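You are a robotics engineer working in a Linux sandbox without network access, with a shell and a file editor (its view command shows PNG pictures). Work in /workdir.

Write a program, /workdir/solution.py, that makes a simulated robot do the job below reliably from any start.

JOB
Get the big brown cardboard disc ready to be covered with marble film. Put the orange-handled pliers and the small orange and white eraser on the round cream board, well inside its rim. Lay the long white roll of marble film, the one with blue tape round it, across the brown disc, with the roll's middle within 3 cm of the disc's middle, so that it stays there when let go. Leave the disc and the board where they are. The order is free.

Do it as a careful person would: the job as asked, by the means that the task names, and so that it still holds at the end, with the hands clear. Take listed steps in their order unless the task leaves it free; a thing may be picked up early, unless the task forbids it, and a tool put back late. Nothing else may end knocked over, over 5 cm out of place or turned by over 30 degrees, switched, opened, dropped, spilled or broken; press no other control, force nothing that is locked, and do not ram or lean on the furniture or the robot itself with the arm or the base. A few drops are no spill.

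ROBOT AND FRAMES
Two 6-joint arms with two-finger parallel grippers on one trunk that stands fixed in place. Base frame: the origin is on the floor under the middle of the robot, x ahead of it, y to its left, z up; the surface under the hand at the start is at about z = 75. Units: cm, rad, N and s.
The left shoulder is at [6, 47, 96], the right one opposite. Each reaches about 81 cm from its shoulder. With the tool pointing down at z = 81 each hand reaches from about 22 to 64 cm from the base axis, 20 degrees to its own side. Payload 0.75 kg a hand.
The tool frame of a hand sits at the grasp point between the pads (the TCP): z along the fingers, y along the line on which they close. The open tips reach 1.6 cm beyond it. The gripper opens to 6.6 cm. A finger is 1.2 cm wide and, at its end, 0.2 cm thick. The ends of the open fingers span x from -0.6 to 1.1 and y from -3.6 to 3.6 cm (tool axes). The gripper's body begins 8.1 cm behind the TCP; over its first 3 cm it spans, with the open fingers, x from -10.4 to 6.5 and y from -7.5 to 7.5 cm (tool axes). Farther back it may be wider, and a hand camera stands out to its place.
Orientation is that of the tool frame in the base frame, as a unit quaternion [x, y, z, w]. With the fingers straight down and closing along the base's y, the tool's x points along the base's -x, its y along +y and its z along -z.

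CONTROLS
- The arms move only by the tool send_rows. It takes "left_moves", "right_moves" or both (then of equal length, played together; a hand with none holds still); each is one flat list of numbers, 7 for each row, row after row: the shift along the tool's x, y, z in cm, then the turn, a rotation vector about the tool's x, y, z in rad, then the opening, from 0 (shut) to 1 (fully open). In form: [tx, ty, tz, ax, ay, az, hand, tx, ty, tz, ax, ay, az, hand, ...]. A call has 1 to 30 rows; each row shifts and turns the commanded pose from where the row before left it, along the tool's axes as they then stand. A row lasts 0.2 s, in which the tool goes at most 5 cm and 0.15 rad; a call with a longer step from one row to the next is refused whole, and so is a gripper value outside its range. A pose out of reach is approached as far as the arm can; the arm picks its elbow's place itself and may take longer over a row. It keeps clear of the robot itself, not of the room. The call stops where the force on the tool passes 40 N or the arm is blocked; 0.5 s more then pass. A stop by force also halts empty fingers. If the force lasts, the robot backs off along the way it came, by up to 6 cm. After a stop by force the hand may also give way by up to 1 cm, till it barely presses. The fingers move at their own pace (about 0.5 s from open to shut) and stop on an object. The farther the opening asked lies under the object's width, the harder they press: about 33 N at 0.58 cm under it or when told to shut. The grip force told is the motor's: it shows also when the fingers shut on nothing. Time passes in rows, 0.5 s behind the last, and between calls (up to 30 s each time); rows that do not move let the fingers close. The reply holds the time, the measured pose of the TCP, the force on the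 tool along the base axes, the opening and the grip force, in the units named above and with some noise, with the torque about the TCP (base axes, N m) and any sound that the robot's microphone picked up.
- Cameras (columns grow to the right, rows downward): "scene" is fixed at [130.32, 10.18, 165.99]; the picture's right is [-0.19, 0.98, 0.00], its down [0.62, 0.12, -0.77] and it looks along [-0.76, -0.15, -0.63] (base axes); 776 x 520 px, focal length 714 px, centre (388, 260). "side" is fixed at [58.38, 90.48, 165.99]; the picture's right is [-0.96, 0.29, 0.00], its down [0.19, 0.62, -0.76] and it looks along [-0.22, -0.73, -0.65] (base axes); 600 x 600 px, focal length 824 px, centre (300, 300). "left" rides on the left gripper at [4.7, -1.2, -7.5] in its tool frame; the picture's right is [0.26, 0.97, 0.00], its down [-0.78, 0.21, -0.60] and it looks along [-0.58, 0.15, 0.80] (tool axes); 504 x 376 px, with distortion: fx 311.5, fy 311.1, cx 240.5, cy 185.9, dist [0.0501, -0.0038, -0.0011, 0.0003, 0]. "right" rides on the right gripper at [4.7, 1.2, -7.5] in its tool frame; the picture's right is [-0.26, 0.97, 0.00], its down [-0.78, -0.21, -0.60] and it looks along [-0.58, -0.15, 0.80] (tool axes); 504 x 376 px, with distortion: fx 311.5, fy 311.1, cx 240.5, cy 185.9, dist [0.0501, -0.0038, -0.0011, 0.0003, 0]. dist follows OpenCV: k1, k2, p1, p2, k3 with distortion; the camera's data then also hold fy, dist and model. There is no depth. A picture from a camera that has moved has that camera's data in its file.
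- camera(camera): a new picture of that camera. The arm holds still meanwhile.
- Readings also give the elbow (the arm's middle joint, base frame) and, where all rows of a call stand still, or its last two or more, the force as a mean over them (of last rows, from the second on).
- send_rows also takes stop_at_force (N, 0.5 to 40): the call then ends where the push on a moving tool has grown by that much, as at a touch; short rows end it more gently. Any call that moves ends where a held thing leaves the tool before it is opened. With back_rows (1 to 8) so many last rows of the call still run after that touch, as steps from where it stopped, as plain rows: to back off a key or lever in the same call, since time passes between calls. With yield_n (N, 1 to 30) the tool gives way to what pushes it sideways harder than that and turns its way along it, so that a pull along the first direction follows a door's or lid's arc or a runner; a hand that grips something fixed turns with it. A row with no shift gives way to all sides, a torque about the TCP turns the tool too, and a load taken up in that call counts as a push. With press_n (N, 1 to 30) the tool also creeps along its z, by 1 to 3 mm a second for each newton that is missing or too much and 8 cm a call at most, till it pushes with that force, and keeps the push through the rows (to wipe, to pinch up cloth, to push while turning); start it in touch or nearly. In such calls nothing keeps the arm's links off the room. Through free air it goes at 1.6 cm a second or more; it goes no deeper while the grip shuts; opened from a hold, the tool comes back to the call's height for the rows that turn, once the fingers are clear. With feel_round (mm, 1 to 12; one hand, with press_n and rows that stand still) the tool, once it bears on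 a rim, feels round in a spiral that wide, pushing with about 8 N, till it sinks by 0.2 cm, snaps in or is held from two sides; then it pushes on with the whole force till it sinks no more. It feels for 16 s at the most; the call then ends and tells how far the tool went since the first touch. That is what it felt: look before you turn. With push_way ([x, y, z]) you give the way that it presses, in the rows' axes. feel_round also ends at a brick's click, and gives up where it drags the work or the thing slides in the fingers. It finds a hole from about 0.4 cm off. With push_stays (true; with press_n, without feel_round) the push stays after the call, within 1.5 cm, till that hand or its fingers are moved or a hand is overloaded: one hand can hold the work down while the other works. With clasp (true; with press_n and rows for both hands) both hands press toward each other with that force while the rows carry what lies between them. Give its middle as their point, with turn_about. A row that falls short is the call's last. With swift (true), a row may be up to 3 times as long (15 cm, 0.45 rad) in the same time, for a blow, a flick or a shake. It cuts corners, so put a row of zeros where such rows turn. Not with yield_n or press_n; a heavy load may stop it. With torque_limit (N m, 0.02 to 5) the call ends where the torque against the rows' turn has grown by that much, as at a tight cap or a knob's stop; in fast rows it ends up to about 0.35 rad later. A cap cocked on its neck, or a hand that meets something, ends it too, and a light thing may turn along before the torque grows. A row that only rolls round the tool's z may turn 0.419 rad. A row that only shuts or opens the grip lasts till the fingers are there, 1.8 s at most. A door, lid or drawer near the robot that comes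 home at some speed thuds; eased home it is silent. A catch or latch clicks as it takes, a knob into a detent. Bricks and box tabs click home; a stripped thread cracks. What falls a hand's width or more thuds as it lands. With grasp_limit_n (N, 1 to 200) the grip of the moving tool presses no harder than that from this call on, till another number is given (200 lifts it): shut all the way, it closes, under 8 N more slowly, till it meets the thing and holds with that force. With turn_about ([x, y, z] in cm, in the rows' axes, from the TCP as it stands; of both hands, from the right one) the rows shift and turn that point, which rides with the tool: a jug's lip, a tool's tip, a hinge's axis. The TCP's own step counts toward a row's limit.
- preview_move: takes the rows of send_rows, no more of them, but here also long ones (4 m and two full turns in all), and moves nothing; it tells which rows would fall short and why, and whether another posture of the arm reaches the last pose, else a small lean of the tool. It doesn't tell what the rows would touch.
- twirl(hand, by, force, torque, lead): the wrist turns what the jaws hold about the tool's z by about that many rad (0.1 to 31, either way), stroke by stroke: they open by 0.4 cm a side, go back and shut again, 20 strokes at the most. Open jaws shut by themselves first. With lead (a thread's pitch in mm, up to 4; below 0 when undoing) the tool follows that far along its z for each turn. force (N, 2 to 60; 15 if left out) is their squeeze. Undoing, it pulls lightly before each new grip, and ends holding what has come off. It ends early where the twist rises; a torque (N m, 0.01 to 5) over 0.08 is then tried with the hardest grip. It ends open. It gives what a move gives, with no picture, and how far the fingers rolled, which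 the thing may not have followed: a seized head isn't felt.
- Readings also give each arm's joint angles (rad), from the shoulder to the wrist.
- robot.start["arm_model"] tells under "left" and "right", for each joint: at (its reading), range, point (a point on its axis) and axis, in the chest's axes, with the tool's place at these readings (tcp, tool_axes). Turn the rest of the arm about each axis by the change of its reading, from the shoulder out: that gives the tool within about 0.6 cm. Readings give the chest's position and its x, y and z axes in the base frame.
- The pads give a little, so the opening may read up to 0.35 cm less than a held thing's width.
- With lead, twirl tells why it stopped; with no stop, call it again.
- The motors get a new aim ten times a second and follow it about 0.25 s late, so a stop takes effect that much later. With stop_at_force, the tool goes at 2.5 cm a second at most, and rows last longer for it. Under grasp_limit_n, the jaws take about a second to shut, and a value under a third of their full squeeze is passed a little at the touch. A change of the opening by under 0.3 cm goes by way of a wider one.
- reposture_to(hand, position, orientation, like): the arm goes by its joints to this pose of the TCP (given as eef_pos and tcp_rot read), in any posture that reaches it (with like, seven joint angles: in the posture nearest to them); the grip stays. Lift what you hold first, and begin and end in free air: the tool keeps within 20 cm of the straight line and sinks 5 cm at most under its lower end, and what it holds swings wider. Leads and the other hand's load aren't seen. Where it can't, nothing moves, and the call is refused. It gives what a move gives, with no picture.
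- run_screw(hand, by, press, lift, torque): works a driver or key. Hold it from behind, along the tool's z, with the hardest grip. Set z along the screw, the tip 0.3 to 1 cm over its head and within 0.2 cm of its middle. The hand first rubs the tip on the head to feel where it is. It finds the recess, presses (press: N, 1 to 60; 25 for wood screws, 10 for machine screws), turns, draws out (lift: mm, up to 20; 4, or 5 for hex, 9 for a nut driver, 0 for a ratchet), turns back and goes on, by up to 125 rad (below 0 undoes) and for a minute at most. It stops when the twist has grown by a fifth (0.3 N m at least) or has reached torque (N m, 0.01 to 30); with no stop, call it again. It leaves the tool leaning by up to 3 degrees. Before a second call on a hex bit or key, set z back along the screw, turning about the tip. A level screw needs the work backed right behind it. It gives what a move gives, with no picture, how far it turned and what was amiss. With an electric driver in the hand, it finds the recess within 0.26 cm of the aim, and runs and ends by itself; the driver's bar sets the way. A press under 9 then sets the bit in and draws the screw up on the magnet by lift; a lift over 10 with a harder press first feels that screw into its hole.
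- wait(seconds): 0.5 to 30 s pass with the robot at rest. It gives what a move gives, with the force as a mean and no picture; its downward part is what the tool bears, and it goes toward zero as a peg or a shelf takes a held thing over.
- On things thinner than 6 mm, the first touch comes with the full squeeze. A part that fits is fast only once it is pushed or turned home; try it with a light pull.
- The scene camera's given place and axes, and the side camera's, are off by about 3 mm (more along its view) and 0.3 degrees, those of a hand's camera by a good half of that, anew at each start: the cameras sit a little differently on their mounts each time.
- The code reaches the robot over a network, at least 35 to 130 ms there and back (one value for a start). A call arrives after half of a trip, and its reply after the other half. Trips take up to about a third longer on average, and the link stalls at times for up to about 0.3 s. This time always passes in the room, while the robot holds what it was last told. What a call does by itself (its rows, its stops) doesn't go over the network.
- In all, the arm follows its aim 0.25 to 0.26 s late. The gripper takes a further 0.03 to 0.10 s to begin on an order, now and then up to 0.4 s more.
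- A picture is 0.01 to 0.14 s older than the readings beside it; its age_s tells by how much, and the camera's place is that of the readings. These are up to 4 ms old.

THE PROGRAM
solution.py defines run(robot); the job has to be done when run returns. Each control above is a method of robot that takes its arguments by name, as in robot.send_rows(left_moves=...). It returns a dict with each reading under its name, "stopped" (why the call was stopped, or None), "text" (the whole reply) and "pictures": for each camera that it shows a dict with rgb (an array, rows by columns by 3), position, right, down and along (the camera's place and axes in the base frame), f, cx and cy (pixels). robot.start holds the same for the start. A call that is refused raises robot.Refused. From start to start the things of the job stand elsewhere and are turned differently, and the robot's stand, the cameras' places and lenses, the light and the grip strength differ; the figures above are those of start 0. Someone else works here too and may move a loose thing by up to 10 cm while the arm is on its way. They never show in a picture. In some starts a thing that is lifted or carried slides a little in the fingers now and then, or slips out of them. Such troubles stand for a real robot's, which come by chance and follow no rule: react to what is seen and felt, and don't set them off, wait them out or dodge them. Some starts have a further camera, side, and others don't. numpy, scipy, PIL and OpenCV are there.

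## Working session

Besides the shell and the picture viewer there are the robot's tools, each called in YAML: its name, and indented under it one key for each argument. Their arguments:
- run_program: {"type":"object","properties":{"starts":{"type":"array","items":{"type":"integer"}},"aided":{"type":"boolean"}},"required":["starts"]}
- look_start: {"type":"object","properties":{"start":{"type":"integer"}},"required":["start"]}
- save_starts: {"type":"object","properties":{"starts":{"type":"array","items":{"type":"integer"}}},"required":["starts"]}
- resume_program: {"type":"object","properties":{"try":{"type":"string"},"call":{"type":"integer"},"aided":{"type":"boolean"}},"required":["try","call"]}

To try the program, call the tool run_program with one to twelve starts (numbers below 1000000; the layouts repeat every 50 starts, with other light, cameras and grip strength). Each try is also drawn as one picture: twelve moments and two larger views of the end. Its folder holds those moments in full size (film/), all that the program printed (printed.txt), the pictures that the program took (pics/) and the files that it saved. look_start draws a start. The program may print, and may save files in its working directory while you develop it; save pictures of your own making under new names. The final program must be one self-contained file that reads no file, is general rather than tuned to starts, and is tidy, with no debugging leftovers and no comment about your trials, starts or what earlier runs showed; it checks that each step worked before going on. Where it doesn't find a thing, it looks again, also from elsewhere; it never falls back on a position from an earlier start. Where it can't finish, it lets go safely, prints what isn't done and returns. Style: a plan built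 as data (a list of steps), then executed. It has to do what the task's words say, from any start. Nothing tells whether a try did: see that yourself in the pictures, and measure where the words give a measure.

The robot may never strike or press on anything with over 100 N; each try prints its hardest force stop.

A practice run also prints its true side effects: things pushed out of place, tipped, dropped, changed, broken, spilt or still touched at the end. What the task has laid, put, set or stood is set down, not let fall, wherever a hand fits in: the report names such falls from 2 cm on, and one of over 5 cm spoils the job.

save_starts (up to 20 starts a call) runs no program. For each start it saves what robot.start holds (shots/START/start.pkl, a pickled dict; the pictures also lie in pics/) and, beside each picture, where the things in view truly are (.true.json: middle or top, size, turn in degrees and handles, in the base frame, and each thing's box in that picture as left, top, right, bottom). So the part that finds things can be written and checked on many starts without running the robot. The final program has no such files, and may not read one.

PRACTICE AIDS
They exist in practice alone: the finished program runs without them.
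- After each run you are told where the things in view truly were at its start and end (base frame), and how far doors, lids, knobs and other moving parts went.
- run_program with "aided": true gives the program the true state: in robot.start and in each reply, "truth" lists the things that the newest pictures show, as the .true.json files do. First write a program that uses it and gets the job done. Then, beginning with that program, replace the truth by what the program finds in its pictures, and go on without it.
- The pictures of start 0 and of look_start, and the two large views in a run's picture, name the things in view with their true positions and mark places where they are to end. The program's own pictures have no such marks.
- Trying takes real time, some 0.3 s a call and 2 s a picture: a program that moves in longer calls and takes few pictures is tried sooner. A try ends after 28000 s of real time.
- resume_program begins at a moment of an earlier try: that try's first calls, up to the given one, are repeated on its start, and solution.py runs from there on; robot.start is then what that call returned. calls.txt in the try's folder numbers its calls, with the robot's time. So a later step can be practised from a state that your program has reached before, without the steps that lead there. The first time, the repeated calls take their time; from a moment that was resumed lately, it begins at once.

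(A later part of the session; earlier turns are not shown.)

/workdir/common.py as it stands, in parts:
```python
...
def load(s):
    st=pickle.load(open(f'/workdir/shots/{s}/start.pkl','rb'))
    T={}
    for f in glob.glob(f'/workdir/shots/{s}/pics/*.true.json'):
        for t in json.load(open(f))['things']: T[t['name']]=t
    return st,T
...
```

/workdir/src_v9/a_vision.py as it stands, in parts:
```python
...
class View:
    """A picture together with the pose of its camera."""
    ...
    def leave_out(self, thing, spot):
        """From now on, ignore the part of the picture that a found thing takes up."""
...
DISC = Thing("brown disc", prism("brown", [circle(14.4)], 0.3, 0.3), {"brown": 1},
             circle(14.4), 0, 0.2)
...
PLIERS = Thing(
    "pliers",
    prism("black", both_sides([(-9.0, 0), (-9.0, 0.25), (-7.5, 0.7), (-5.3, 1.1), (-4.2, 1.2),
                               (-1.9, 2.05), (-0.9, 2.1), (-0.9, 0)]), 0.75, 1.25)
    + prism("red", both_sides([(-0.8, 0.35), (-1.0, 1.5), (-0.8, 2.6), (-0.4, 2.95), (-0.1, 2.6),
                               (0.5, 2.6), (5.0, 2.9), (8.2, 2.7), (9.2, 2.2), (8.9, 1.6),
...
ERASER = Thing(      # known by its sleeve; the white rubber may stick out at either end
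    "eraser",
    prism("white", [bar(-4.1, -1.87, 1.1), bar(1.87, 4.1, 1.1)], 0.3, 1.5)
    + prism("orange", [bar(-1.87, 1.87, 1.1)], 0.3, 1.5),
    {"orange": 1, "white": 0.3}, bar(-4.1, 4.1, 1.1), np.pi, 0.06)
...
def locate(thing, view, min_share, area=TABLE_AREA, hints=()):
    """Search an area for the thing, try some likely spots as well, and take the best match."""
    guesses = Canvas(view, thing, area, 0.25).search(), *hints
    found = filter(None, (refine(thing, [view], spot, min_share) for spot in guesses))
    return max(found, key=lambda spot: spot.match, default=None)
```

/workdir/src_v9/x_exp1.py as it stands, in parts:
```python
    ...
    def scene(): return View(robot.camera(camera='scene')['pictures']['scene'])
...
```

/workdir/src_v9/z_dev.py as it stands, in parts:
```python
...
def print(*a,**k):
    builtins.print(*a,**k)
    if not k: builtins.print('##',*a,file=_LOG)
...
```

run_program:
  starts: [802,854,906,957,1009,1061,1113,1165,1216,1271]

```text
start 802: the program ran to its end; ended at 336 s after 244 calls; force stops 0; side effects: none; picture: runs/044_start802/film.png
truly, at the start (base frame, cm): eraser middle [35.3, -15.5, 75.9], turned -90.0 degrees; cream board top [27.1, 15.5, 75.2], turned -88.0 degrees; pliers middle [30.1, -20.0, 76.0], turned -90.0 degrees; taped marble film roll middle [58.0, -4.5, 77.1], turned -90.0 degrees; brown cardboard disc top [31.0, -20.0, 75.3], turned -90.0 degrees; pliers handle middle [32.5, -17.9, 76.0], turned to -0.0 degrees (shut 0.0, open 22.0); cardboard disc middle [31.0, -20.0, 75.2], turned -90.0 degrees; cream board disc middle [27.1, 13.4, 75.1], turned -88.0 degrees; plain cardboard petal middle [45.4, 27.5, 75.1], turned -76.0 degrees; glue gun stand middle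 [49.3, -44.3, 76.6], turned to -0.0 degrees (shut 0.0, open 135.0); mirror piece middle [42.0, 35.9, 75.5], turned -1.0 degrees; mirror piece middle [44.9, 36.2, 75.5], turned 34.0 degrees; glue gun middle [53.1, -50.4, 77.8], turned 124.0 degrees; mirror piece middle [47.2, 35.9, 75.5], turned 29.0 degrees; mirror piece middle [42.3, 38.0, 75.5], turned -7.0 degrees; glue gun trigger middle [53.9, -51.6, 79.4], turned to -0.0 degrees (shut 0.0, open 16.0)
truly, at the end (base frame, cm): eraser middle [23.8, 15.9, 75.7], turned -119.0 degrees; cream board top [27.1, 15.5, 75.2], turned -88.0 degrees; pliers middle [28.9, 12.3, 75.9], turned -122.0 degrees; taped marble film roll middle [31.0, -19.3, 77.4], turned -90.0 degrees; brown cardboard disc top [31.0, -20.0, 75.3], turned -90.0 degrees; cream board disc middle [27.1, 13.4, 75.1], turned -88.0 degrees; cardboard disc middle [31.0, -20.0, 75.2], turned -90.0 degrees; pliers handle middle [32.1, 12.7, 75.8], turned to 0.0 degrees (shut 0.0, open 22.0)
truly, parts that move: pliers handle turns from 0 (shut) to 22 (open) degrees: -0 at the start, -0 to -0 on the way, 0 at the end; glue gun stand turns from 0 (shut) to 135 (open) degrees: -0 at the start, -0 to -0 on the way, -0 at the end; glue gun trigger turns from 0 (shut) to 16 (open) degrees: -0 at the start, -0 to -0 on the way, -0 at the end
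pliers onto the cream board: right hand, from (31.2, -20.0) at 92 deg to (30.8, 11.2) at 60 deg
eraser onto the cream board: right hand, from (35.5, -14.0) at 91 deg to (39.3, -2.0) at 91 deg
eraser onto the cream board: left hand, from (39.6, -1.8) at 91 deg to (24.6, 17.4) at 60 deg
film roll onto the brown disc: right hand, from (58.1, -4.1) at 90 deg to (51.3, -9.4) at 90 deg
film roll onto the brown disc: right hand, from (51.0, -9.6) at 91 deg to (31.2, -19.4) at 88 deg
All steps are done.

start 854: the program ran to its end; ended at 302 s after 198 calls; force stops 0; side effects: none; picture: runs/044_start854/film.png
truly, at the start (base frame, cm): eraser middle [35.3, -15.5, 75.9], turned -90.0 degrees; cream board top [32.7, 9.2, 75.2], turned 88.0 degrees; pliers middle [30.1, -20.0, 76.0], turned -90.0 degrees; taped marble film roll middle [62.8, -10.5, 77.1], turned -90.0 degrees; brown cardboard disc top [31.0, -20.0, 75.3], turned -90.0 degrees; cream board disc middle [32.9, 11.3, 75.1], turned 88.0 degrees; pliers handle middle [32.5, -17.9, 76.0], turned to -0.0 degrees (shut 0.0, open 22.0); cardboard disc middle [31.0, -20.0, 75.2], turned -90.0 degrees; plain cardboard petal middle [45.4, 27.5, 75.1], turned -76.0 degrees; glue gun stand middle [49.3, -44.3, 76.6], turned to -0.0 degrees (shut 0.0, open 135.0); loaded glue stick middle [55.3, -53.7, 86.8], turned 124.0 degrees; mirror piece middle [42.0, 35.9, 75.5], turned -1.0 degrees; glue gun middle [53.1, -50.4, 77.8], turned 124.0 degrees; mirror piece middle [44.9, 36.2, 75.5], turned 34.0 degrees; mirror piece middle [47.2, 35.9, 75.5], turned 29.0 degrees; glue gun trigger middle [53.9, -51.6, 79.4], turned to -0.0 degrees (shut 0.0, open 16.0)
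truly, at the end (base frame, cm): eraser middle [36.7, 7.4, 75.7], turned -120.0 degrees; cream board top [32.7, 9.2, 75.2], turned 88.0 degrees; pliers middle [29.2, 9.4, 75.9], turned -88.0 degrees; taped marble film roll middle [31.8, -19.6, 77.4], turned -110.0 degrees; brown cardboard disc top [30.9, -20.1, 75.3], turned -90.0 degrees; cardboard disc middle [30.9, -20.1, 75.2], turned -90.0 degrees; pliers handle middle [31.5, 11.5, 75.8], turned to 0.0 degrees (shut 0.0, open 22.0); cream board disc middle [32.9, 11.3, 75.1], turned 88.0 degrees
truly, parts that move: pliers handle turns from 0 (shut) to 22 (open) degrees: -0 at the start, -0 to -0 on the way, 0 at the end; glue gun stand turns from 0 (shut) to 135 (open) degrees: -0 at the start, -0 to -0 on the way, -0 at the end; glue gun trigger turns from 0 (shut) to 16 (open) degrees: -0 at the start, -0 to -0 on the way, -0 at the end; glue gun switch slides from 0 (shut) to 9 (open) mm: -0 at the start, -0 to -0 on the way, -0 at the end
pliers onto the cream board: right hand, from (31.0, -20.1) at 91 deg to (29.3, 10.2) at 90 deg
eraser onto the cream board: right hand, from (35.3, -14.3) at 90 deg to (37.0, 9.8) at 60 deg
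film roll onto the brown disc: right hand, from (62.8, -10.3) at 90 deg to (53.0, -7.7) at 90 deg
film roll onto the brown disc: right hand, from (53.5, -7.6) at 89 deg to (31.0, -19.7) at 72 deg
All steps are done.

start 906: the program ran to its end; ended at 289 s after 197 calls; force stops 0; side effects: none; picture: runs/044_start906/film.png
truly, at the start (base frame, cm): eraser middle [35.3, -10.5, 75.9], turned -90.0 degrees; cream board top [27.9, 15.4, 75.2], turned 88.0 degrees; pliers middle [30.1, -15.0, 76.0], turned -90.0 degrees; taped marble film roll middle [57.3, 1.8, 77.1], turned -90.0 degrees; brown cardboard disc top [31.0, -15.0, 75.3], turned -90.0 degrees; pliers handle middle [32.5, -12.9, 76.0], turned to -0.0 degrees (shut 0.0, open 22.0); cardboard disc middle [31.0, -15.0, 75.2], turned -90.0 degrees; cream board disc middle [28.1, 17.5, 75.1], turned 88.0 degrees; plain cardboard petal middle [45.4, 32.5, 75.1], turned -76.0 degrees; glue gun stand middle [49.3, -39.3, 76.6], turned to -0.0 degrees (shut 0.0, open 135.0); mirror piece middle [42.0, 40.9, 75.5], turned -1.0 degrees; mirror piece middle [44.9, 41.2, 75.5], turned 34.0 degrees; mirror piece middle [47.2, 40.9, 75.5], turned 29.0 degrees; mirror piece middle [42.3, 43.0, 75.5], turned -7.0 degrees; plain cardboard petal middle [59.4, 32.8, 75.1], turned -98.0 degrees; mirror piece middle [47.1, 43.0, 75.5], turned 82.0 degrees
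truly, at the end (base frame, cm): eraser middle [31.3, 16.3, 75.7], turned -92.0 degrees; cream board top [27.9, 15.4, 75.2], turned 88.0 degrees; pliers middle [23.9, 16.9, 75.9], turned -91.0 degrees; taped marble film roll middle [30.6, -14.0, 77.4], turned -102.0 degrees; brown cardboard disc top [30.7, -14.7, 75.3], turned -90.0 degrees; pliers handle middle [26.4, 18.9, 75.8], turned to 0.0 degrees (shut 0.0, open 22.0); cream board disc middle [28.1, 17.5, 75.1], turned 88.0 degrees; cardboard disc middle [30.7, -14.7, 75.2], turned -90.0 degrees
truly, parts that move: pliers handle turns from 0 (shut) to 22 (open) degrees: -0 at the start, -0 to -0 on the way, 0 at the end; glue gun stand turns from 0 (shut) to 135 (open) degrees: -0 at the start, -0 to -0 on the way, -0 at the end; glue gun trigger turns from 0 (shut) to 16 (open) degrees: -0 at the start, -0 to -0 on the way, -0 at the end
pliers onto the cream board: right hand, from (31.0, -14.2) at 90 deg to (24.9, 17.4) at 90 deg
eraser onto the cream board: left hand, from (35.2, -8.1) at 89 deg to (32.3, 18.3) at 90 deg
film roll onto the brown disc: right hand, from (57.0, 2.9) at 90 deg to (48.6, 2.9) at 90 deg
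film roll onto the brown disc: right hand, from (48.4, 3.2) at 91 deg to (30.6, -13.0) at 76 deg
All steps are done.

start 957: the program ran to its end; ended at 430 s after 279 calls; force stops 0; side effects: none; picture: runs/044_start957/film.png
truly, at the start (base frame, cm): eraser middle [35.3, -10.5, 75.9], turned -90.0 degrees; cream board top [32.9, 18.7, 75.3], turned -179.0 degrees; pliers middle [30.1, -15.0, 76.0], turned -90.0 degrees; taped marble film roll middle [57.8, 3.6, 77.1], turned -90.0 degrees; brown cardboard disc top [31.0, -15.0, 75.3], turned -90.0 degrees; pliers handle middle [32.5, -12.9, 76.0], turned to -0.0 degrees (shut 0.0, open 22.0); cardboard disc middle [31.0, -15.0, 75.2], turned -90.0 degrees; cream board disc middle [30.8, 18.8, 75.2], turned -179.0 degrees; plain cardboard petal middle [45.3, 32.5, 75.1], turned -76.0 degrees; glue gun stand middle [49.3, -39.2, 76.6], turned to -0.0 degrees (shut 0.0, open 135.0); mirror piece middle [42.0, 40.9, 75.5], turned -1.0 degrees; mirror piece middle [44.9, 41.2, 75.5], turned 34.0 degrees; mirror piece middle [47.2, 40.9, 75.5], turned 29.0 degrees; mirror piece middle [42.3, 43.0, 75.5], turned -7.0 degrees; plain cardboard petal middle [59.4, 32.8, 75.1], turned -98.0 degrees; mirror piece middle [47.1, 43.0, 75.5], turned 82.0 degrees
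truly, at the end (base frame, cm): eraser middle [26.2, 18.2, 75.8], turned -105.0 degrees; cream board top [32.9, 18.7, 75.3], turned -179.0 degrees; pliers middle [32.5, 16.8, 76.0], turned -105.0 degrees; taped marble film roll middle [31.8, -14.1, 77.4], turned -109.0 degrees; brown cardboard disc top [31.1, -15.0, 75.3], turned -90.0 degrees; cream board disc middle [30.9, 18.7, 75.2], turned -179.0 degrees; cardboard disc middle [31.1, -14.9, 75.2], turned -90.0 degrees; pliers handle middle [35.4, 18.1, 76.0], turned to 0.0 degrees (shut 0.0, open 22.0)
truly, parts that move: pliers handle turns from 0 (shut) to 22 (open) degrees: -0 at the start, -0 to -0 on the way, 0 at the end; glue gun stand turns from 0 (shut) to 135 (open) degrees: -0 at the start, -0 to -0 on the way, -0 at the end; glue gun trigger turns from 0 (shut) to 16 (open) degrees: -0 at the start, -0 to -0 on the way, -0 at the end; glue gun switch slides from 0 (shut) to 9 (open) mm: -0 at the start, -0 to -0 on the way, -0 at the end
pliers onto the cream board: right hand, from (30.6, -15.1) at 91 deg to (36.5, 6.9) at 71 deg
pliers onto the cream board: left hand, from (36.9, 6.4) at 75 deg to (33.2, 17.9) at 75 deg
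Looking again, because the left arm was stopped: stopped in row 1 (left hand): the held thing left the tool; the commanded pose is now the measured one.
pliers onto the cream board: left hand, from (37.0, 6.6) at 77 deg to (32.8, 17.2) at 75 deg
eraser onto the cream board: left hand, from (34.8, -9.3) at 92 deg to (26.0, 18.8) at 75 deg
film roll onto the brown disc: right hand, from (57.5, 3.7) at 90 deg to (50.8, -4.6) at 90 deg
film roll onto the brown disc: right hand, from (51.0, -4.6) at 89 deg to (30.6, -14.6) at 72 deg
All steps are done.

start 1009: the program ran to its end; ended at 229 s after 148 calls; force stops 0; side effects: none; picture: runs/044_start1009/film.png
truly, at the start (base frame, cm): eraser middle [35.3, -10.5, 75.9], turned -90.0 degrees; cream board top [27.2, 20.3, 75.2], turned -95.0 degrees; pliers middle [30.1, -15.0, 76.0], turned -90.0 degrees; taped marble film roll middle [53.6, -9.1, 77.1], turned -90.0 degrees; brown cardboard disc top [31.0, -15.0, 75.3], turned -90.0 degrees; pliers handle middle [32.5, -12.9, 76.0], turned to -0.0 degrees (shut 0.0, open 22.0); cardboard disc middle [31.0, -15.0, 75.2], turned -90.0 degrees; cream board disc middle [26.9, 18.2, 75.1], turned -95.0 degrees; plain cardboard petal middle [45.4, 32.5, 75.1], turned -76.0 degrees
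truly, at the end (base frame, cm): eraser middle [23.8, 21.4, 75.7], turned -121.0 degrees; cream board top [27.2, 20.3, 75.2], turned -95.0 degrees; pliers middle [28.5, 15.6, 75.9], turned -123.0 degrees; taped marble film roll middle [31.3, -14.9, 77.4], turned -100.0 degrees; brown cardboard disc top [31.0, -14.8, 75.3], turned -90.0 degrees; cream board disc middle [26.9, 18.2, 75.1], turned -95.0 degrees; cardboard disc middle [31.0, -14.8, 75.2], turned -90.0 degrees; pliers handle middle [31.7, 16.0, 75.8], turned to 0.0 degrees (shut 0.0, open 22.0)
truly, parts that move: pliers handle turns from 0 (shut) to 22 (open) degrees: -0 at the start, -0 to -0 on the way, 0 at the end; glue gun stand turns from 0 (shut) to 135 (open) degrees: -0 at the start, -0 to -0 on the way, -0 at the end; glue gun trigger turns from 0 (shut) to 16 (open) degrees: -0 at the start, -0 to -0 on the way, -0 at the end
pliers onto the cream board: right hand, from (30.7, -15.2) at 90 deg to (29.2, 15.0) at 60 deg
eraser onto the cream board: left hand, from (35.1, -9.4) at 90 deg to (24.4, 21.6) at 60 deg
film roll onto the brown disc: right hand, from (53.6, -9.1) at 90 deg to (30.9, -14.7) at 80 deg
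All steps are done.

start 1061: the program ran to its end; ended at 459 s after 289 calls; force stops 0; side effects: none; picture: runs/044_start1061/film.png
truly, at the start (base frame, cm): eraser middle [40.3, -5.5, 75.9], turned -90.0 degrees; cream board top [30.6, 23.1, 75.2], turned -180.0 degrees; pliers middle [35.1, -10.0, 76.0], turned -90.0 degrees; taped marble film roll middle [59.5, 4.8, 77.1], turned -90.0 degrees; brown cardboard disc top [36.0, -10.0, 75.3], turned -90.0 degrees; cream board disc middle [28.5, 23.2, 75.1], turned -180.0 degrees; pliers handle middle [37.5, -7.9, 76.0], turned to -0.0 degrees (shut 0.0, open 22.0); cardboard disc middle [36.0, -10.0, 75.2], turned -90.0 degrees; plain cardboard petal middle [50.4, 37.5, 75.1], turned -76.0 degrees; mirror piece middle [47.0, 45.9, 75.5], turned -1.0 degrees; mirror piece middle [45.6, 50.0, 75.5], turned -44.0 degrees; glue gun stand middle [54.3, -34.3, 76.6], turned to -0.0 degrees (shut 0.0, open 135.0); mirror piece middle [46.5, 52.0, 75.5], turned -26.0 degrees; mirror tray middle [49.0, 51.2, 75.9], turned -87.0 degrees; mirror piece middle [45.6, 54.0, 75.5], turned -4.0 degrees; plain cardboard petal middle [64.4, 37.8, 75.1], turned -98.0 degrees
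truly, at the end (base frame, cm): eraser middle [23.8, 22.0, 75.7], turned -91.0 degrees; cream board top [30.6, 23.1, 75.2], turned -180.0 degrees; pliers middle [30.2, 23.3, 75.9], turned -90.0 degrees; taped marble film roll middle [36.4, -11.0, 77.4], turned -93.0 degrees; brown cardboard disc top [37.0, -10.9, 75.3], turned -90.0 degrees; cream board disc middle [28.5, 23.1, 75.1], turned -180.0 degrees; pliers handle middle [32.6, 25.3, 75.8], turned to 0.0 degrees (shut 0.0, open 22.0); cardboard disc middle [37.0, -10.8, 75.2], turned -90.0 degrees
truly, parts that move: pliers handle turns from 0 (shut) to 22 (open) degrees: -0 at the start, -0 to -0 on the way, 0 at the end; glue gun stand turns from 0 (shut) to 135 (open) degrees: -0 at the start, -0 to -0 on the way, -0 at the end; glue gun trigger turns from 0 (shut) to 16 (open) degrees: -0 at the start, -0 to -0 on the way, -0 at the end
pliers onto the cream board: left hand, from (35.8, -10.3) at 90 deg to (31.4, 23.1) at 90 deg
Looking again, because the left arm was stopped: stopped in row 8 (left hand): the held thing left the tool; the commanded pose is now the measured one.
pliers onto the cream board: left hand, from (35.5, -10.0) at 89 deg to (31.4, 23.1) at 90 deg
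eraser onto the cream board: left hand, from (40.2, -4.5) at 93 deg to (23.9, 23.1) at 75 deg
Looking again, because the left arm was stopped: stopped in row 20 (left hand): the held thing left the tool; the commanded pose is now the measured one.
eraser onto the cream board: left hand, from (24.2, 4.7) at 90 deg to (24.0, 23.1) at 90 deg
Looking again, because the eraser did not show at the expected place.
Looking again, because the eraser lay too near the base plate for a grip.
eraser onto the cream board: left hand, from (25.4, 0.9) at 58 deg to (23.9, 23.1) at 90 deg
film roll onto the brown disc: left hand, from (59.4, 5.0) at 90 deg to (52.8, 7.4) at 100 deg
film roll onto the brown disc: left hand, from (52.3, 7.3) at 100 deg to (36.8, -10.7) at 88 deg
All steps are done.

start 1113: the program ran to its end; ended at 214 s after 141 calls; force stops 0; side effects: none; picture: runs/044_start1113/film.png
truly, at the start (base frame, cm): eraser middle [35.3, -15.5, 75.9], turned -90.0 degrees; cream board top [32.8, 12.4, 75.3], turned 1.0 degrees; pliers middle [30.1, -20.0, 76.0], turned -90.0 degrees; taped marble film roll middle [59.4, -15.4, 77.1], turned -90.0 degrees; brown cardboard disc top [31.0, -20.0, 75.3], turned -90.0 degrees; loaded glue stick middle [55.3, -53.7, 86.8], turned 124.0 degrees; glue gun middle [53.1, -50.4, 77.8], turned 124.0 degrees; glue gun stand middle [49.3, -44.2, 76.6], turned to -0.0 degrees (shut 0.0, open 135.0); glue gun trigger middle [53.9, -51.6, 79.4], turned to -0.0 degrees (shut 0.0, open 16.0); cream board disc middle [34.9, 12.3, 75.2], turned 1.0 degrees; pliers handle middle [32.5, -17.9, 76.0], turned to -0.0 degrees (shut 0.0, open 22.0); cardboard disc middle [31.0, -20.0, 75.2], turned -90.0 degrees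; plain cardboard petal middle [45.3, 27.5, 75.1], turned -76.0 degrees
truly, at the end (base frame, cm): eraser middle [36.8, 8.0, 75.8], turned -106.0 degrees; cream board top [32.8, 12.4, 75.3], turned 1.0 degrees; pliers middle [29.5, 11.6, 76.0], turned -93.0 degrees; taped marble film roll middle [31.1, -19.6, 77.4], turned -107.0 degrees; brown cardboard disc top [31.1, -19.8, 75.3], turned -90.0 degrees; cardboard disc middle [31.1, -19.8, 75.2], turned -90.0 degrees; pliers handle middle [32.0, 13.5, 76.0], turned to 0.0 degrees (shut 0.0, open 22.0); cream board disc middle [34.9, 12.4, 75.2], turned 1.0 degrees
truly, parts that move: glue gun stand turns from 0 (shut) to 135 (open) degrees: -0 at the start, -0 to -0 on the way, -0 at the end; glue gun trigger turns from 0 (shut) to 16 (open) degrees: -0 at the start, -0 to -0 on the way, -0 at the end; pliers handle turns from 0 (shut) to 22 (open) degrees: -0 at the start, -0 to -0 on the way, 0 at the end
pliers onto the cream board: right hand, from (31.0, -20.9) at 91 deg to (31.1, 10.7) at 90 deg
eraser onto the cream board: right hand, from (35.3, -15.0) at 91 deg to (37.3, 8.0) at 75 deg
film roll onto the brown disc: right hand, from (59.5, -15.9) at 90 deg to (31.2, -20.3) at 72 deg
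All steps are done.

start 1165: the program ran to its end; ended at 232 s after 157 calls; force stops 0; side effects: none; picture: runs/044_start1165/film.png
truly, at the start (base frame, cm): eraser middle [35.3, -5.5, 75.9], turned -90.0 degrees; cream board top [27.3, 20.1, 75.2], turned 88.0 degrees; pliers middle [30.1, -10.0, 76.0], turned -90.0 degrees; taped marble film roll middle [53.6, -4.9, 77.1], turned -90.0 degrees; brown cardboard disc top [31.0, -10.0, 75.3], turned -90.0 degrees; cream board disc middle [27.5, 22.2, 75.1], turned 88.0 degrees; pliers handle middle [32.5, -7.9, 76.0], turned to -0.0 degrees (shut 0.0, open 22.0); cardboard disc middle [31.0, -10.0, 75.2], turned -90.0 degrees; plain cardboard petal middle [45.3, 37.5, 75.1], turned -76.0 degrees; mirror piece middle [42.0, 45.9, 75.5], turned -1.0 degrees; mirror piece middle [44.9, 46.2, 75.5], turned 34.0 degrees; mirror piece middle [47.2, 45.9, 75.5], turned 29.0 degrees; mirror piece middle [42.3, 48.0, 75.5], turned -7.0 degrees; plain cardboard petal middle [59.4, 37.8, 75.1], turned -98.0 degrees; mirror piece middle [47.1, 48.0, 75.5], turned 82.0 degrees; mirror piece middle [44.2, 49.3, 75.5], turned 46.0 degrees
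truly, at the end (base frame, cm): eraser middle [24.8, 16.6, 75.7], turned -90.0 degrees; cream board top [27.3, 20.1, 75.2], turned 88.0 degrees; pliers middle [29.9, 22.3, 75.9], turned -55.0 degrees; taped marble film roll middle [31.3, -10.6, 77.4], turned -108.0 degrees; brown cardboard disc top [31.1, -10.2, 75.3], turned -90.0 degrees; cream board disc middle [27.5, 22.2, 75.1], turned 88.0 degrees; pliers handle middle [30.7, 25.4, 75.8], turned to 0.0 degrees (shut 0.0, open 22.0); cardboard disc middle [31.1, -10.2, 75.2], turned -90.0 degrees
truly, parts that move: pliers handle turns from 0 (shut) to 22 (open) degrees: -0 at the start, -0 to -0 on the way, 0 at the end; glue gun stand turns from 0 (shut) to 135 (open) degrees: -0 at the start, -0 to -0 on the way, -0 at the end; glue gun switch slides from 0 (shut) to 9 (open) mm: -0 at the start, -0 to -0 on the way, -0 at the end; glue gun trigger turns from 0 (shut) to 16 (open) degrees: -0 at the start, -0 to -0 on the way, -0 at the end
pliers onto the cream board: left hand, from (31.6, -10.8) at 90 deg to (30.4, 21.8) at 120 deg
eraser onto the cream board: left hand, from (35.8, -5.2) at 89 deg to (25.0, 17.1) at 90 deg
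film roll onto the brown disc: right hand, from (53.9, -5.4) at 90 deg to (31.6, -10.9) at 72 deg
All steps are done.

start 1216: the program ran to its end; ended at 344 s after 220 calls; force stops 0; side effects: none; picture: runs/044_start1216/film.png
truly, at the start (base frame, cm): eraser middle [40.3, -15.5, 75.9], turned -90.0 degrees; cream board top [34.0, 16.0, 75.2], turned -90.0 degrees; pliers middle [35.1, -20.0, 76.0], turned -90.0 degrees; taped marble film roll middle [61.1, -4.1, 77.1], turned -90.0 degrees; brown cardboard disc top [36.0, -20.0, 75.3], turned -90.0 degrees; pliers handle middle [37.5, -17.9, 76.0], turned to -0.0 degrees (shut 0.0, open 22.0); cardboard disc middle [36.0, -20.0, 75.2], turned -90.0 degrees; cream board disc middle [33.9, 13.9, 75.1], turned -90.0 degrees; glue gun stand middle [54.3, -44.3, 76.6], turned to -0.0 degrees (shut 0.0, open 135.0); plain cardboard petal middle [50.4, 27.5, 75.1], turned -76.0 degrees; glue gun middle [58.1, -50.4, 77.8], turned 124.0 degrees; mirror piece middle [47.0, 35.9, 75.5], turned -1.0 degrees; loaded glue stick middle [60.3, -53.7, 86.8], turned 124.0 degrees; mirror piece middle [49.9, 36.2, 75.5], turned 34.0 degrees; glue gun trigger middle [58.9, -51.6, 79.4], turned to -0.0 degrees (shut 0.0, open 16.0); mirror piece middle [47.3, 38.0, 75.5], turned -7.0 degrees
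truly, at the end (base frame, cm): eraser middle [34.8, 8.9, 75.7], turned -105.0 degrees; cream board top [34.0, 16.0, 75.2], turned -90.0 degrees; pliers middle [28.6, 14.8, 75.9], turned -107.0 degrees; taped marble film roll middle [35.6, -19.9, 77.4], turned -103.0 degrees; brown cardboard disc top [35.7, -20.1, 75.3], turned -90.0 degrees; pliers handle middle [31.5, 16.1, 75.8], turned to 0.0 degrees (shut 0.0, open 22.0); cardboard disc middle [35.7, -20.1, 75.2], turned -90.0 degrees; cream board disc middle [33.9, 13.9, 75.1], turned -90.0 degrees
truly, parts that move: pliers handle turns from 0 (shut) to 22 (open) degrees: -0 at the start, -0 to -0 on the way, 0 at the end; glue gun stand turns from 0 (shut) to 135 (open) degrees: -0 at the start, -0 to -0 on the way, -0 at the end; glue gun trigger turns from 0 (shut) to 16 (open) degrees: -0 at the start, -0 to -0 on the way, -0 at the end
pliers onto the cream board: right hand, from (36.2, -20.3) at 91 deg to (30.3, 12.7) at 90 deg
Looking again, because the right arm was stopped: stopped in row 16 (right hand): the held thing left the tool; the commanded pose is now the measured one.
pliers onto the cream board: right hand, from (34.7, -12.5) at 86 deg to (30.0, 13.9) at 75 deg
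eraser onto the cream board: right hand, from (40.4, -14.6) at 90 deg to (35.7, 9.6) at 75 deg
film roll onto the brown disc: right hand, from (61.3, -4.1) at 90 deg to (56.0, -8.0) at 90 deg
Looking again, because the right arm was stopped: stopped in row 7 (right hand): the held thing left the tool; the commanded pose is now the measured one.
film roll onto the brown disc: right hand, from (56.7, -8.8) at 88 deg to (36.0, -20.0) at 76 deg
All steps are done.

start 1271: the program ran to its end; ended at 398 s after 289 calls; force stops 0; side effects: none; picture: runs/044_start1271/film.png
truly, at the start (base frame, cm): eraser middle [40.3, -10.5, 75.9], turned -90.0 degrees; cream board top [34.0, 21.0, 75.2], turned -90.0 degrees; pliers middle [35.1, -15.0, 76.0], turned -90.0 degrees; taped marble film roll middle [59.8, -5.0, 77.1], turned -90.0 degrees; brown cardboard disc top [36.0, -15.0, 75.3], turned -90.0 degrees; pliers handle middle [37.5, -12.9, 76.0], turned to -0.0 degrees (shut 0.0, open 22.0); cardboard disc middle [36.0, -15.0, 75.2], turned -90.0 degrees; cream board disc middle [33.9, 18.9, 75.1], turned -90.0 degrees; glue gun stand middle [54.3, -39.3, 76.6], turned to -0.0 degrees (shut 0.0, open 135.0); glue gun middle [58.1, -45.4, 77.8], turned 124.0 degrees; loaded glue stick middle [60.3, -48.7, 86.8], turned 124.0 degrees; glue gun trigger middle [58.9, -46.6, 79.4], turned to -0.0 degrees (shut 0.0, open 16.0); plain cardboard petal middle [50.4, 32.5, 75.1], turned -76.0 degrees; mirror piece middle [47.0, 40.9, 75.5], turned -1.0 degrees; mirror piece middle [49.9, 41.2, 75.5], turned 34.0 degrees; mirror piece middle [47.3, 43.0, 75.5], turned -7.0 degrees
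truly, at the end (base frame, cm): eraser middle [30.0, 15.9, 75.7], turned -75.0 degrees; cream board top [34.0, 21.0, 75.2], turned -90.0 degrees; pliers middle [36.0, 18.4, 75.9], turned -92.0 degrees; taped marble film roll middle [35.9, -14.8, 77.4], turned -109.0 degrees; brown cardboard disc top [35.8, -15.1, 75.3], turned -90.0 degrees; cream board disc middle [34.0, 18.9, 75.1], turned -90.0 degrees; cardboard disc middle [35.8, -15.0, 75.2], turned -90.0 degrees; pliers handle middle [38.5, 20.3, 75.8], turned to 0.0 degrees (shut 0.0, open 22.0)
truly, parts that move: pliers handle turns from 0 (shut) to 22 (open) degrees: -0 at the start, -0 to -0 on the way, 0 at the end; glue gun stand turns from 0 (shut) to 135 (open) degrees: -0 at the start, -0 to -0 on the way, -0 at the end; glue gun trigger turns from 0 (shut) to 16 (open) degrees: -0 at the start, -0 to -0 on the way, -0 at the end
pliers onto the cream board: right hand, from (35.9, -15.1) at 91 deg to (33.8, 2.9) at 91 deg
pliers onto the cream board: left hand, from (33.9, 2.5) at 91 deg to (36.6, 19.3) at 90 deg
eraser onto the cream board: right hand, from (40.1, -9.2) at 91 deg to (39.8, -5.2) at 131 deg
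eraser onto the cream board: left hand, from (39.7, -5.6) at 130 deg to (29.5, 17.8) at 105 deg
film roll onto the brown disc: right hand, from (59.7, -4.7) at 90 deg to (55.7, -6.6) at 80 deg
film roll onto the brown disc: right hand, from (56.1, -6.7) at 79 deg to (35.8, -14.7) at 72 deg
All steps are done.
```

View /workdir/runs/044_start1061/film.png

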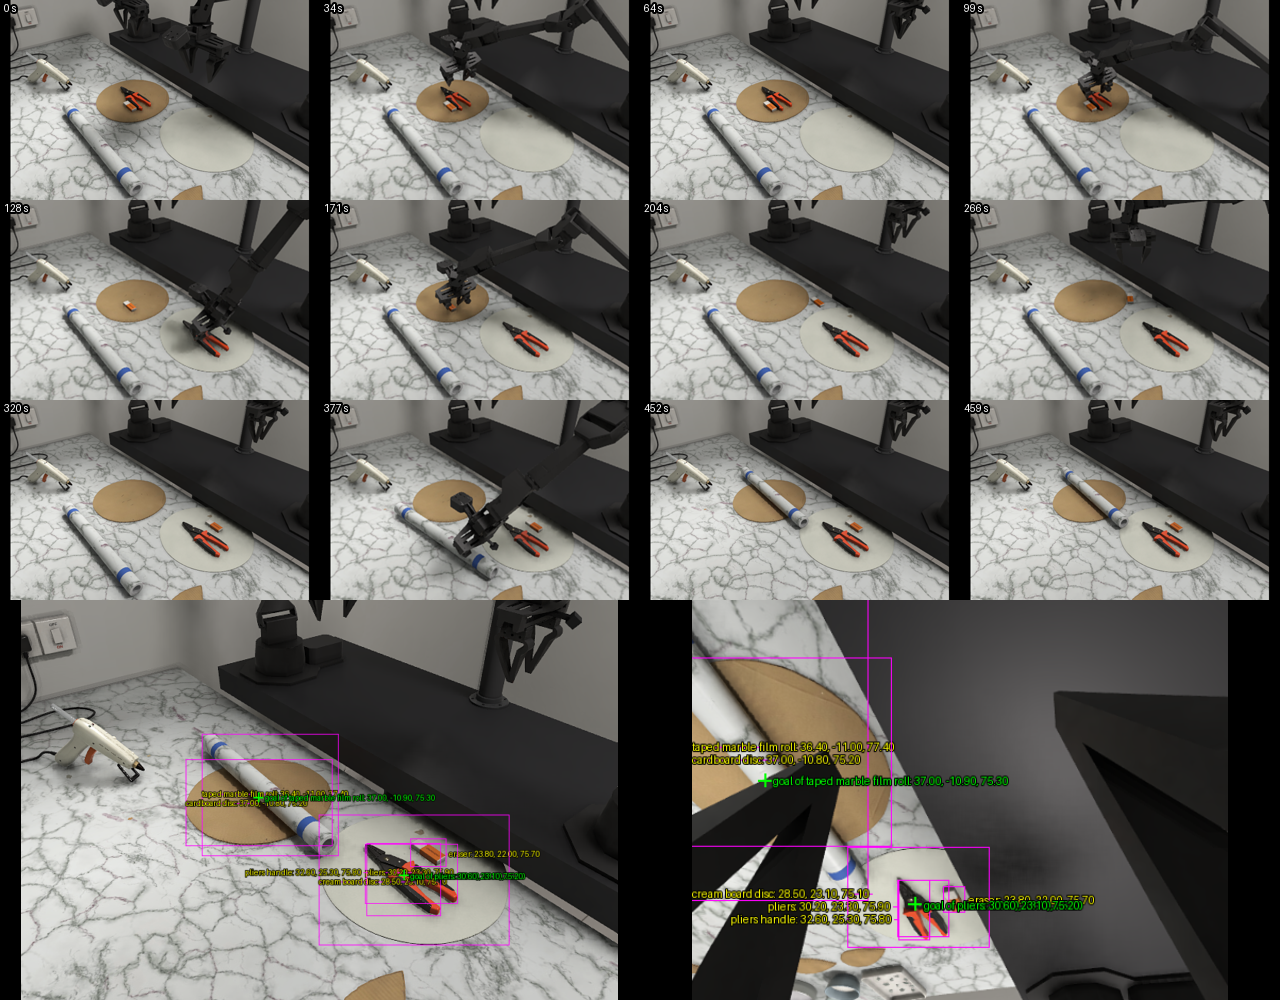

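```bash
cd /workdir && cat > t_seq.py <<'EOF'
import sys,glob,json
exec(open('src/a_vision.py').read())
from PIL import Image
for f in sorted(glob.glob(sys.argv[1]+'/pics/*scene.png')):
    p=json.load(open(f[:-4]+'.json')); p['rgb']=np.array(Image.open(f).convert('RGB'))
    p.setdefault('f',p.get('fx'))
    v=View(p); out=[]
    for t in (PLIERS,ERASER,DISC):
        s=locate(t,v,0.3); out.append('%s %s'%(t.name[:6],s))
        if s and t is not DISC: v.leave_out(t,s)
    print(f.split('/')[-1],' | '.join(out))
EOF
python3 t_seq.py runs/044_start1061 2>&1 | tail -15
```

```text
000_scene.png pliers (35.8, -10.2) at 90 deg | eraser (40.1, -4.4) at 93 deg | brown  (35.8, -9.8) at 0 deg
004_scene.png pliers (35.8, -10.3) at 90 deg | eraser (40.7, -4.3) at 73 deg | brown  (35.8, -9.7) at 0 deg
041_scene.png pliers (35.5, -10.1) at 90 deg | eraser (40.1, -4.4) at 92 deg | brown  (35.8, -9.7) at 0 deg
099_scene.png pliers (31.1, 23.2) at 91 deg | eraser (40.2, -4.5) at 91 deg | brown  (35.8, -9.9) at 0 deg
137_scene.png pliers (31.1, 23.2) at 91 deg | eraser (24.2, 4.7) at 89 deg | brown  (35.8, -9.7) at 0 deg
153_scene.png pliers (31.1, 23.2) at 91 deg | eraser (19.8, 2.0) at 92 deg | brown  (35.8, -9.7) at 0 deg
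172_scene.png pliers (31.1, 23.2) at 91 deg | eraser (25.3, 0.9) at 58 deg | brown  (36.4, -10.3) at 0 deg
221_scene.png pliers (31.1, 23.2) at 91 deg | eraser (23.8, 23.1) at 90 deg | brown  (36.8, -10.6) at 0 deg
227_scene.png pliers (31.1, 23.1) at 92 deg | eraser (23.8, 23.1) at 90 deg | brown  (36.9, -10.6) at 0 deg
231_scene.png pliers (31.1, 23.1) at 91 deg | eraser (23.8, 23.1) at 90 deg | brown  (36.7, -10.5) at 0 deg
269_scene.png pliers (31.1, 23.1) at 91 deg | eraser (23.8, 23.2) at 90 deg | brown  (36.8, -10.7) at 0 deg
276_scene.png pliers (31.1, 23.2) at 90 deg | eraser (23.8, 23.1) at 91 deg | brown  (36.9, -10.4) at 0 deg
280_scene.png pliers (31.1, 23.2) at 90 deg | eraser (23.8, 23.1) at 92 deg | brown  (36.9, -10.7) at 0 deg
322_scene.png pliers (31.2, 23.1) at 91 deg | eraser (23.8, 23.1) at 90 deg | brown  (36.9, -10.5) at 0 deg
324_scene.png pliers (31.1, 23.2) at 91 deg | eraser (23.8, 23.1) at 90 deg | brown  (36.9, -10.5) at 0 deg
```

```bash
cd /workdir && cmp solution.py solution_v9_clean.py && echo same && wc -l solution.py && python3 -m py_compile solution.py && echo ok
```

```text
same
1362 solution.py
ok
```

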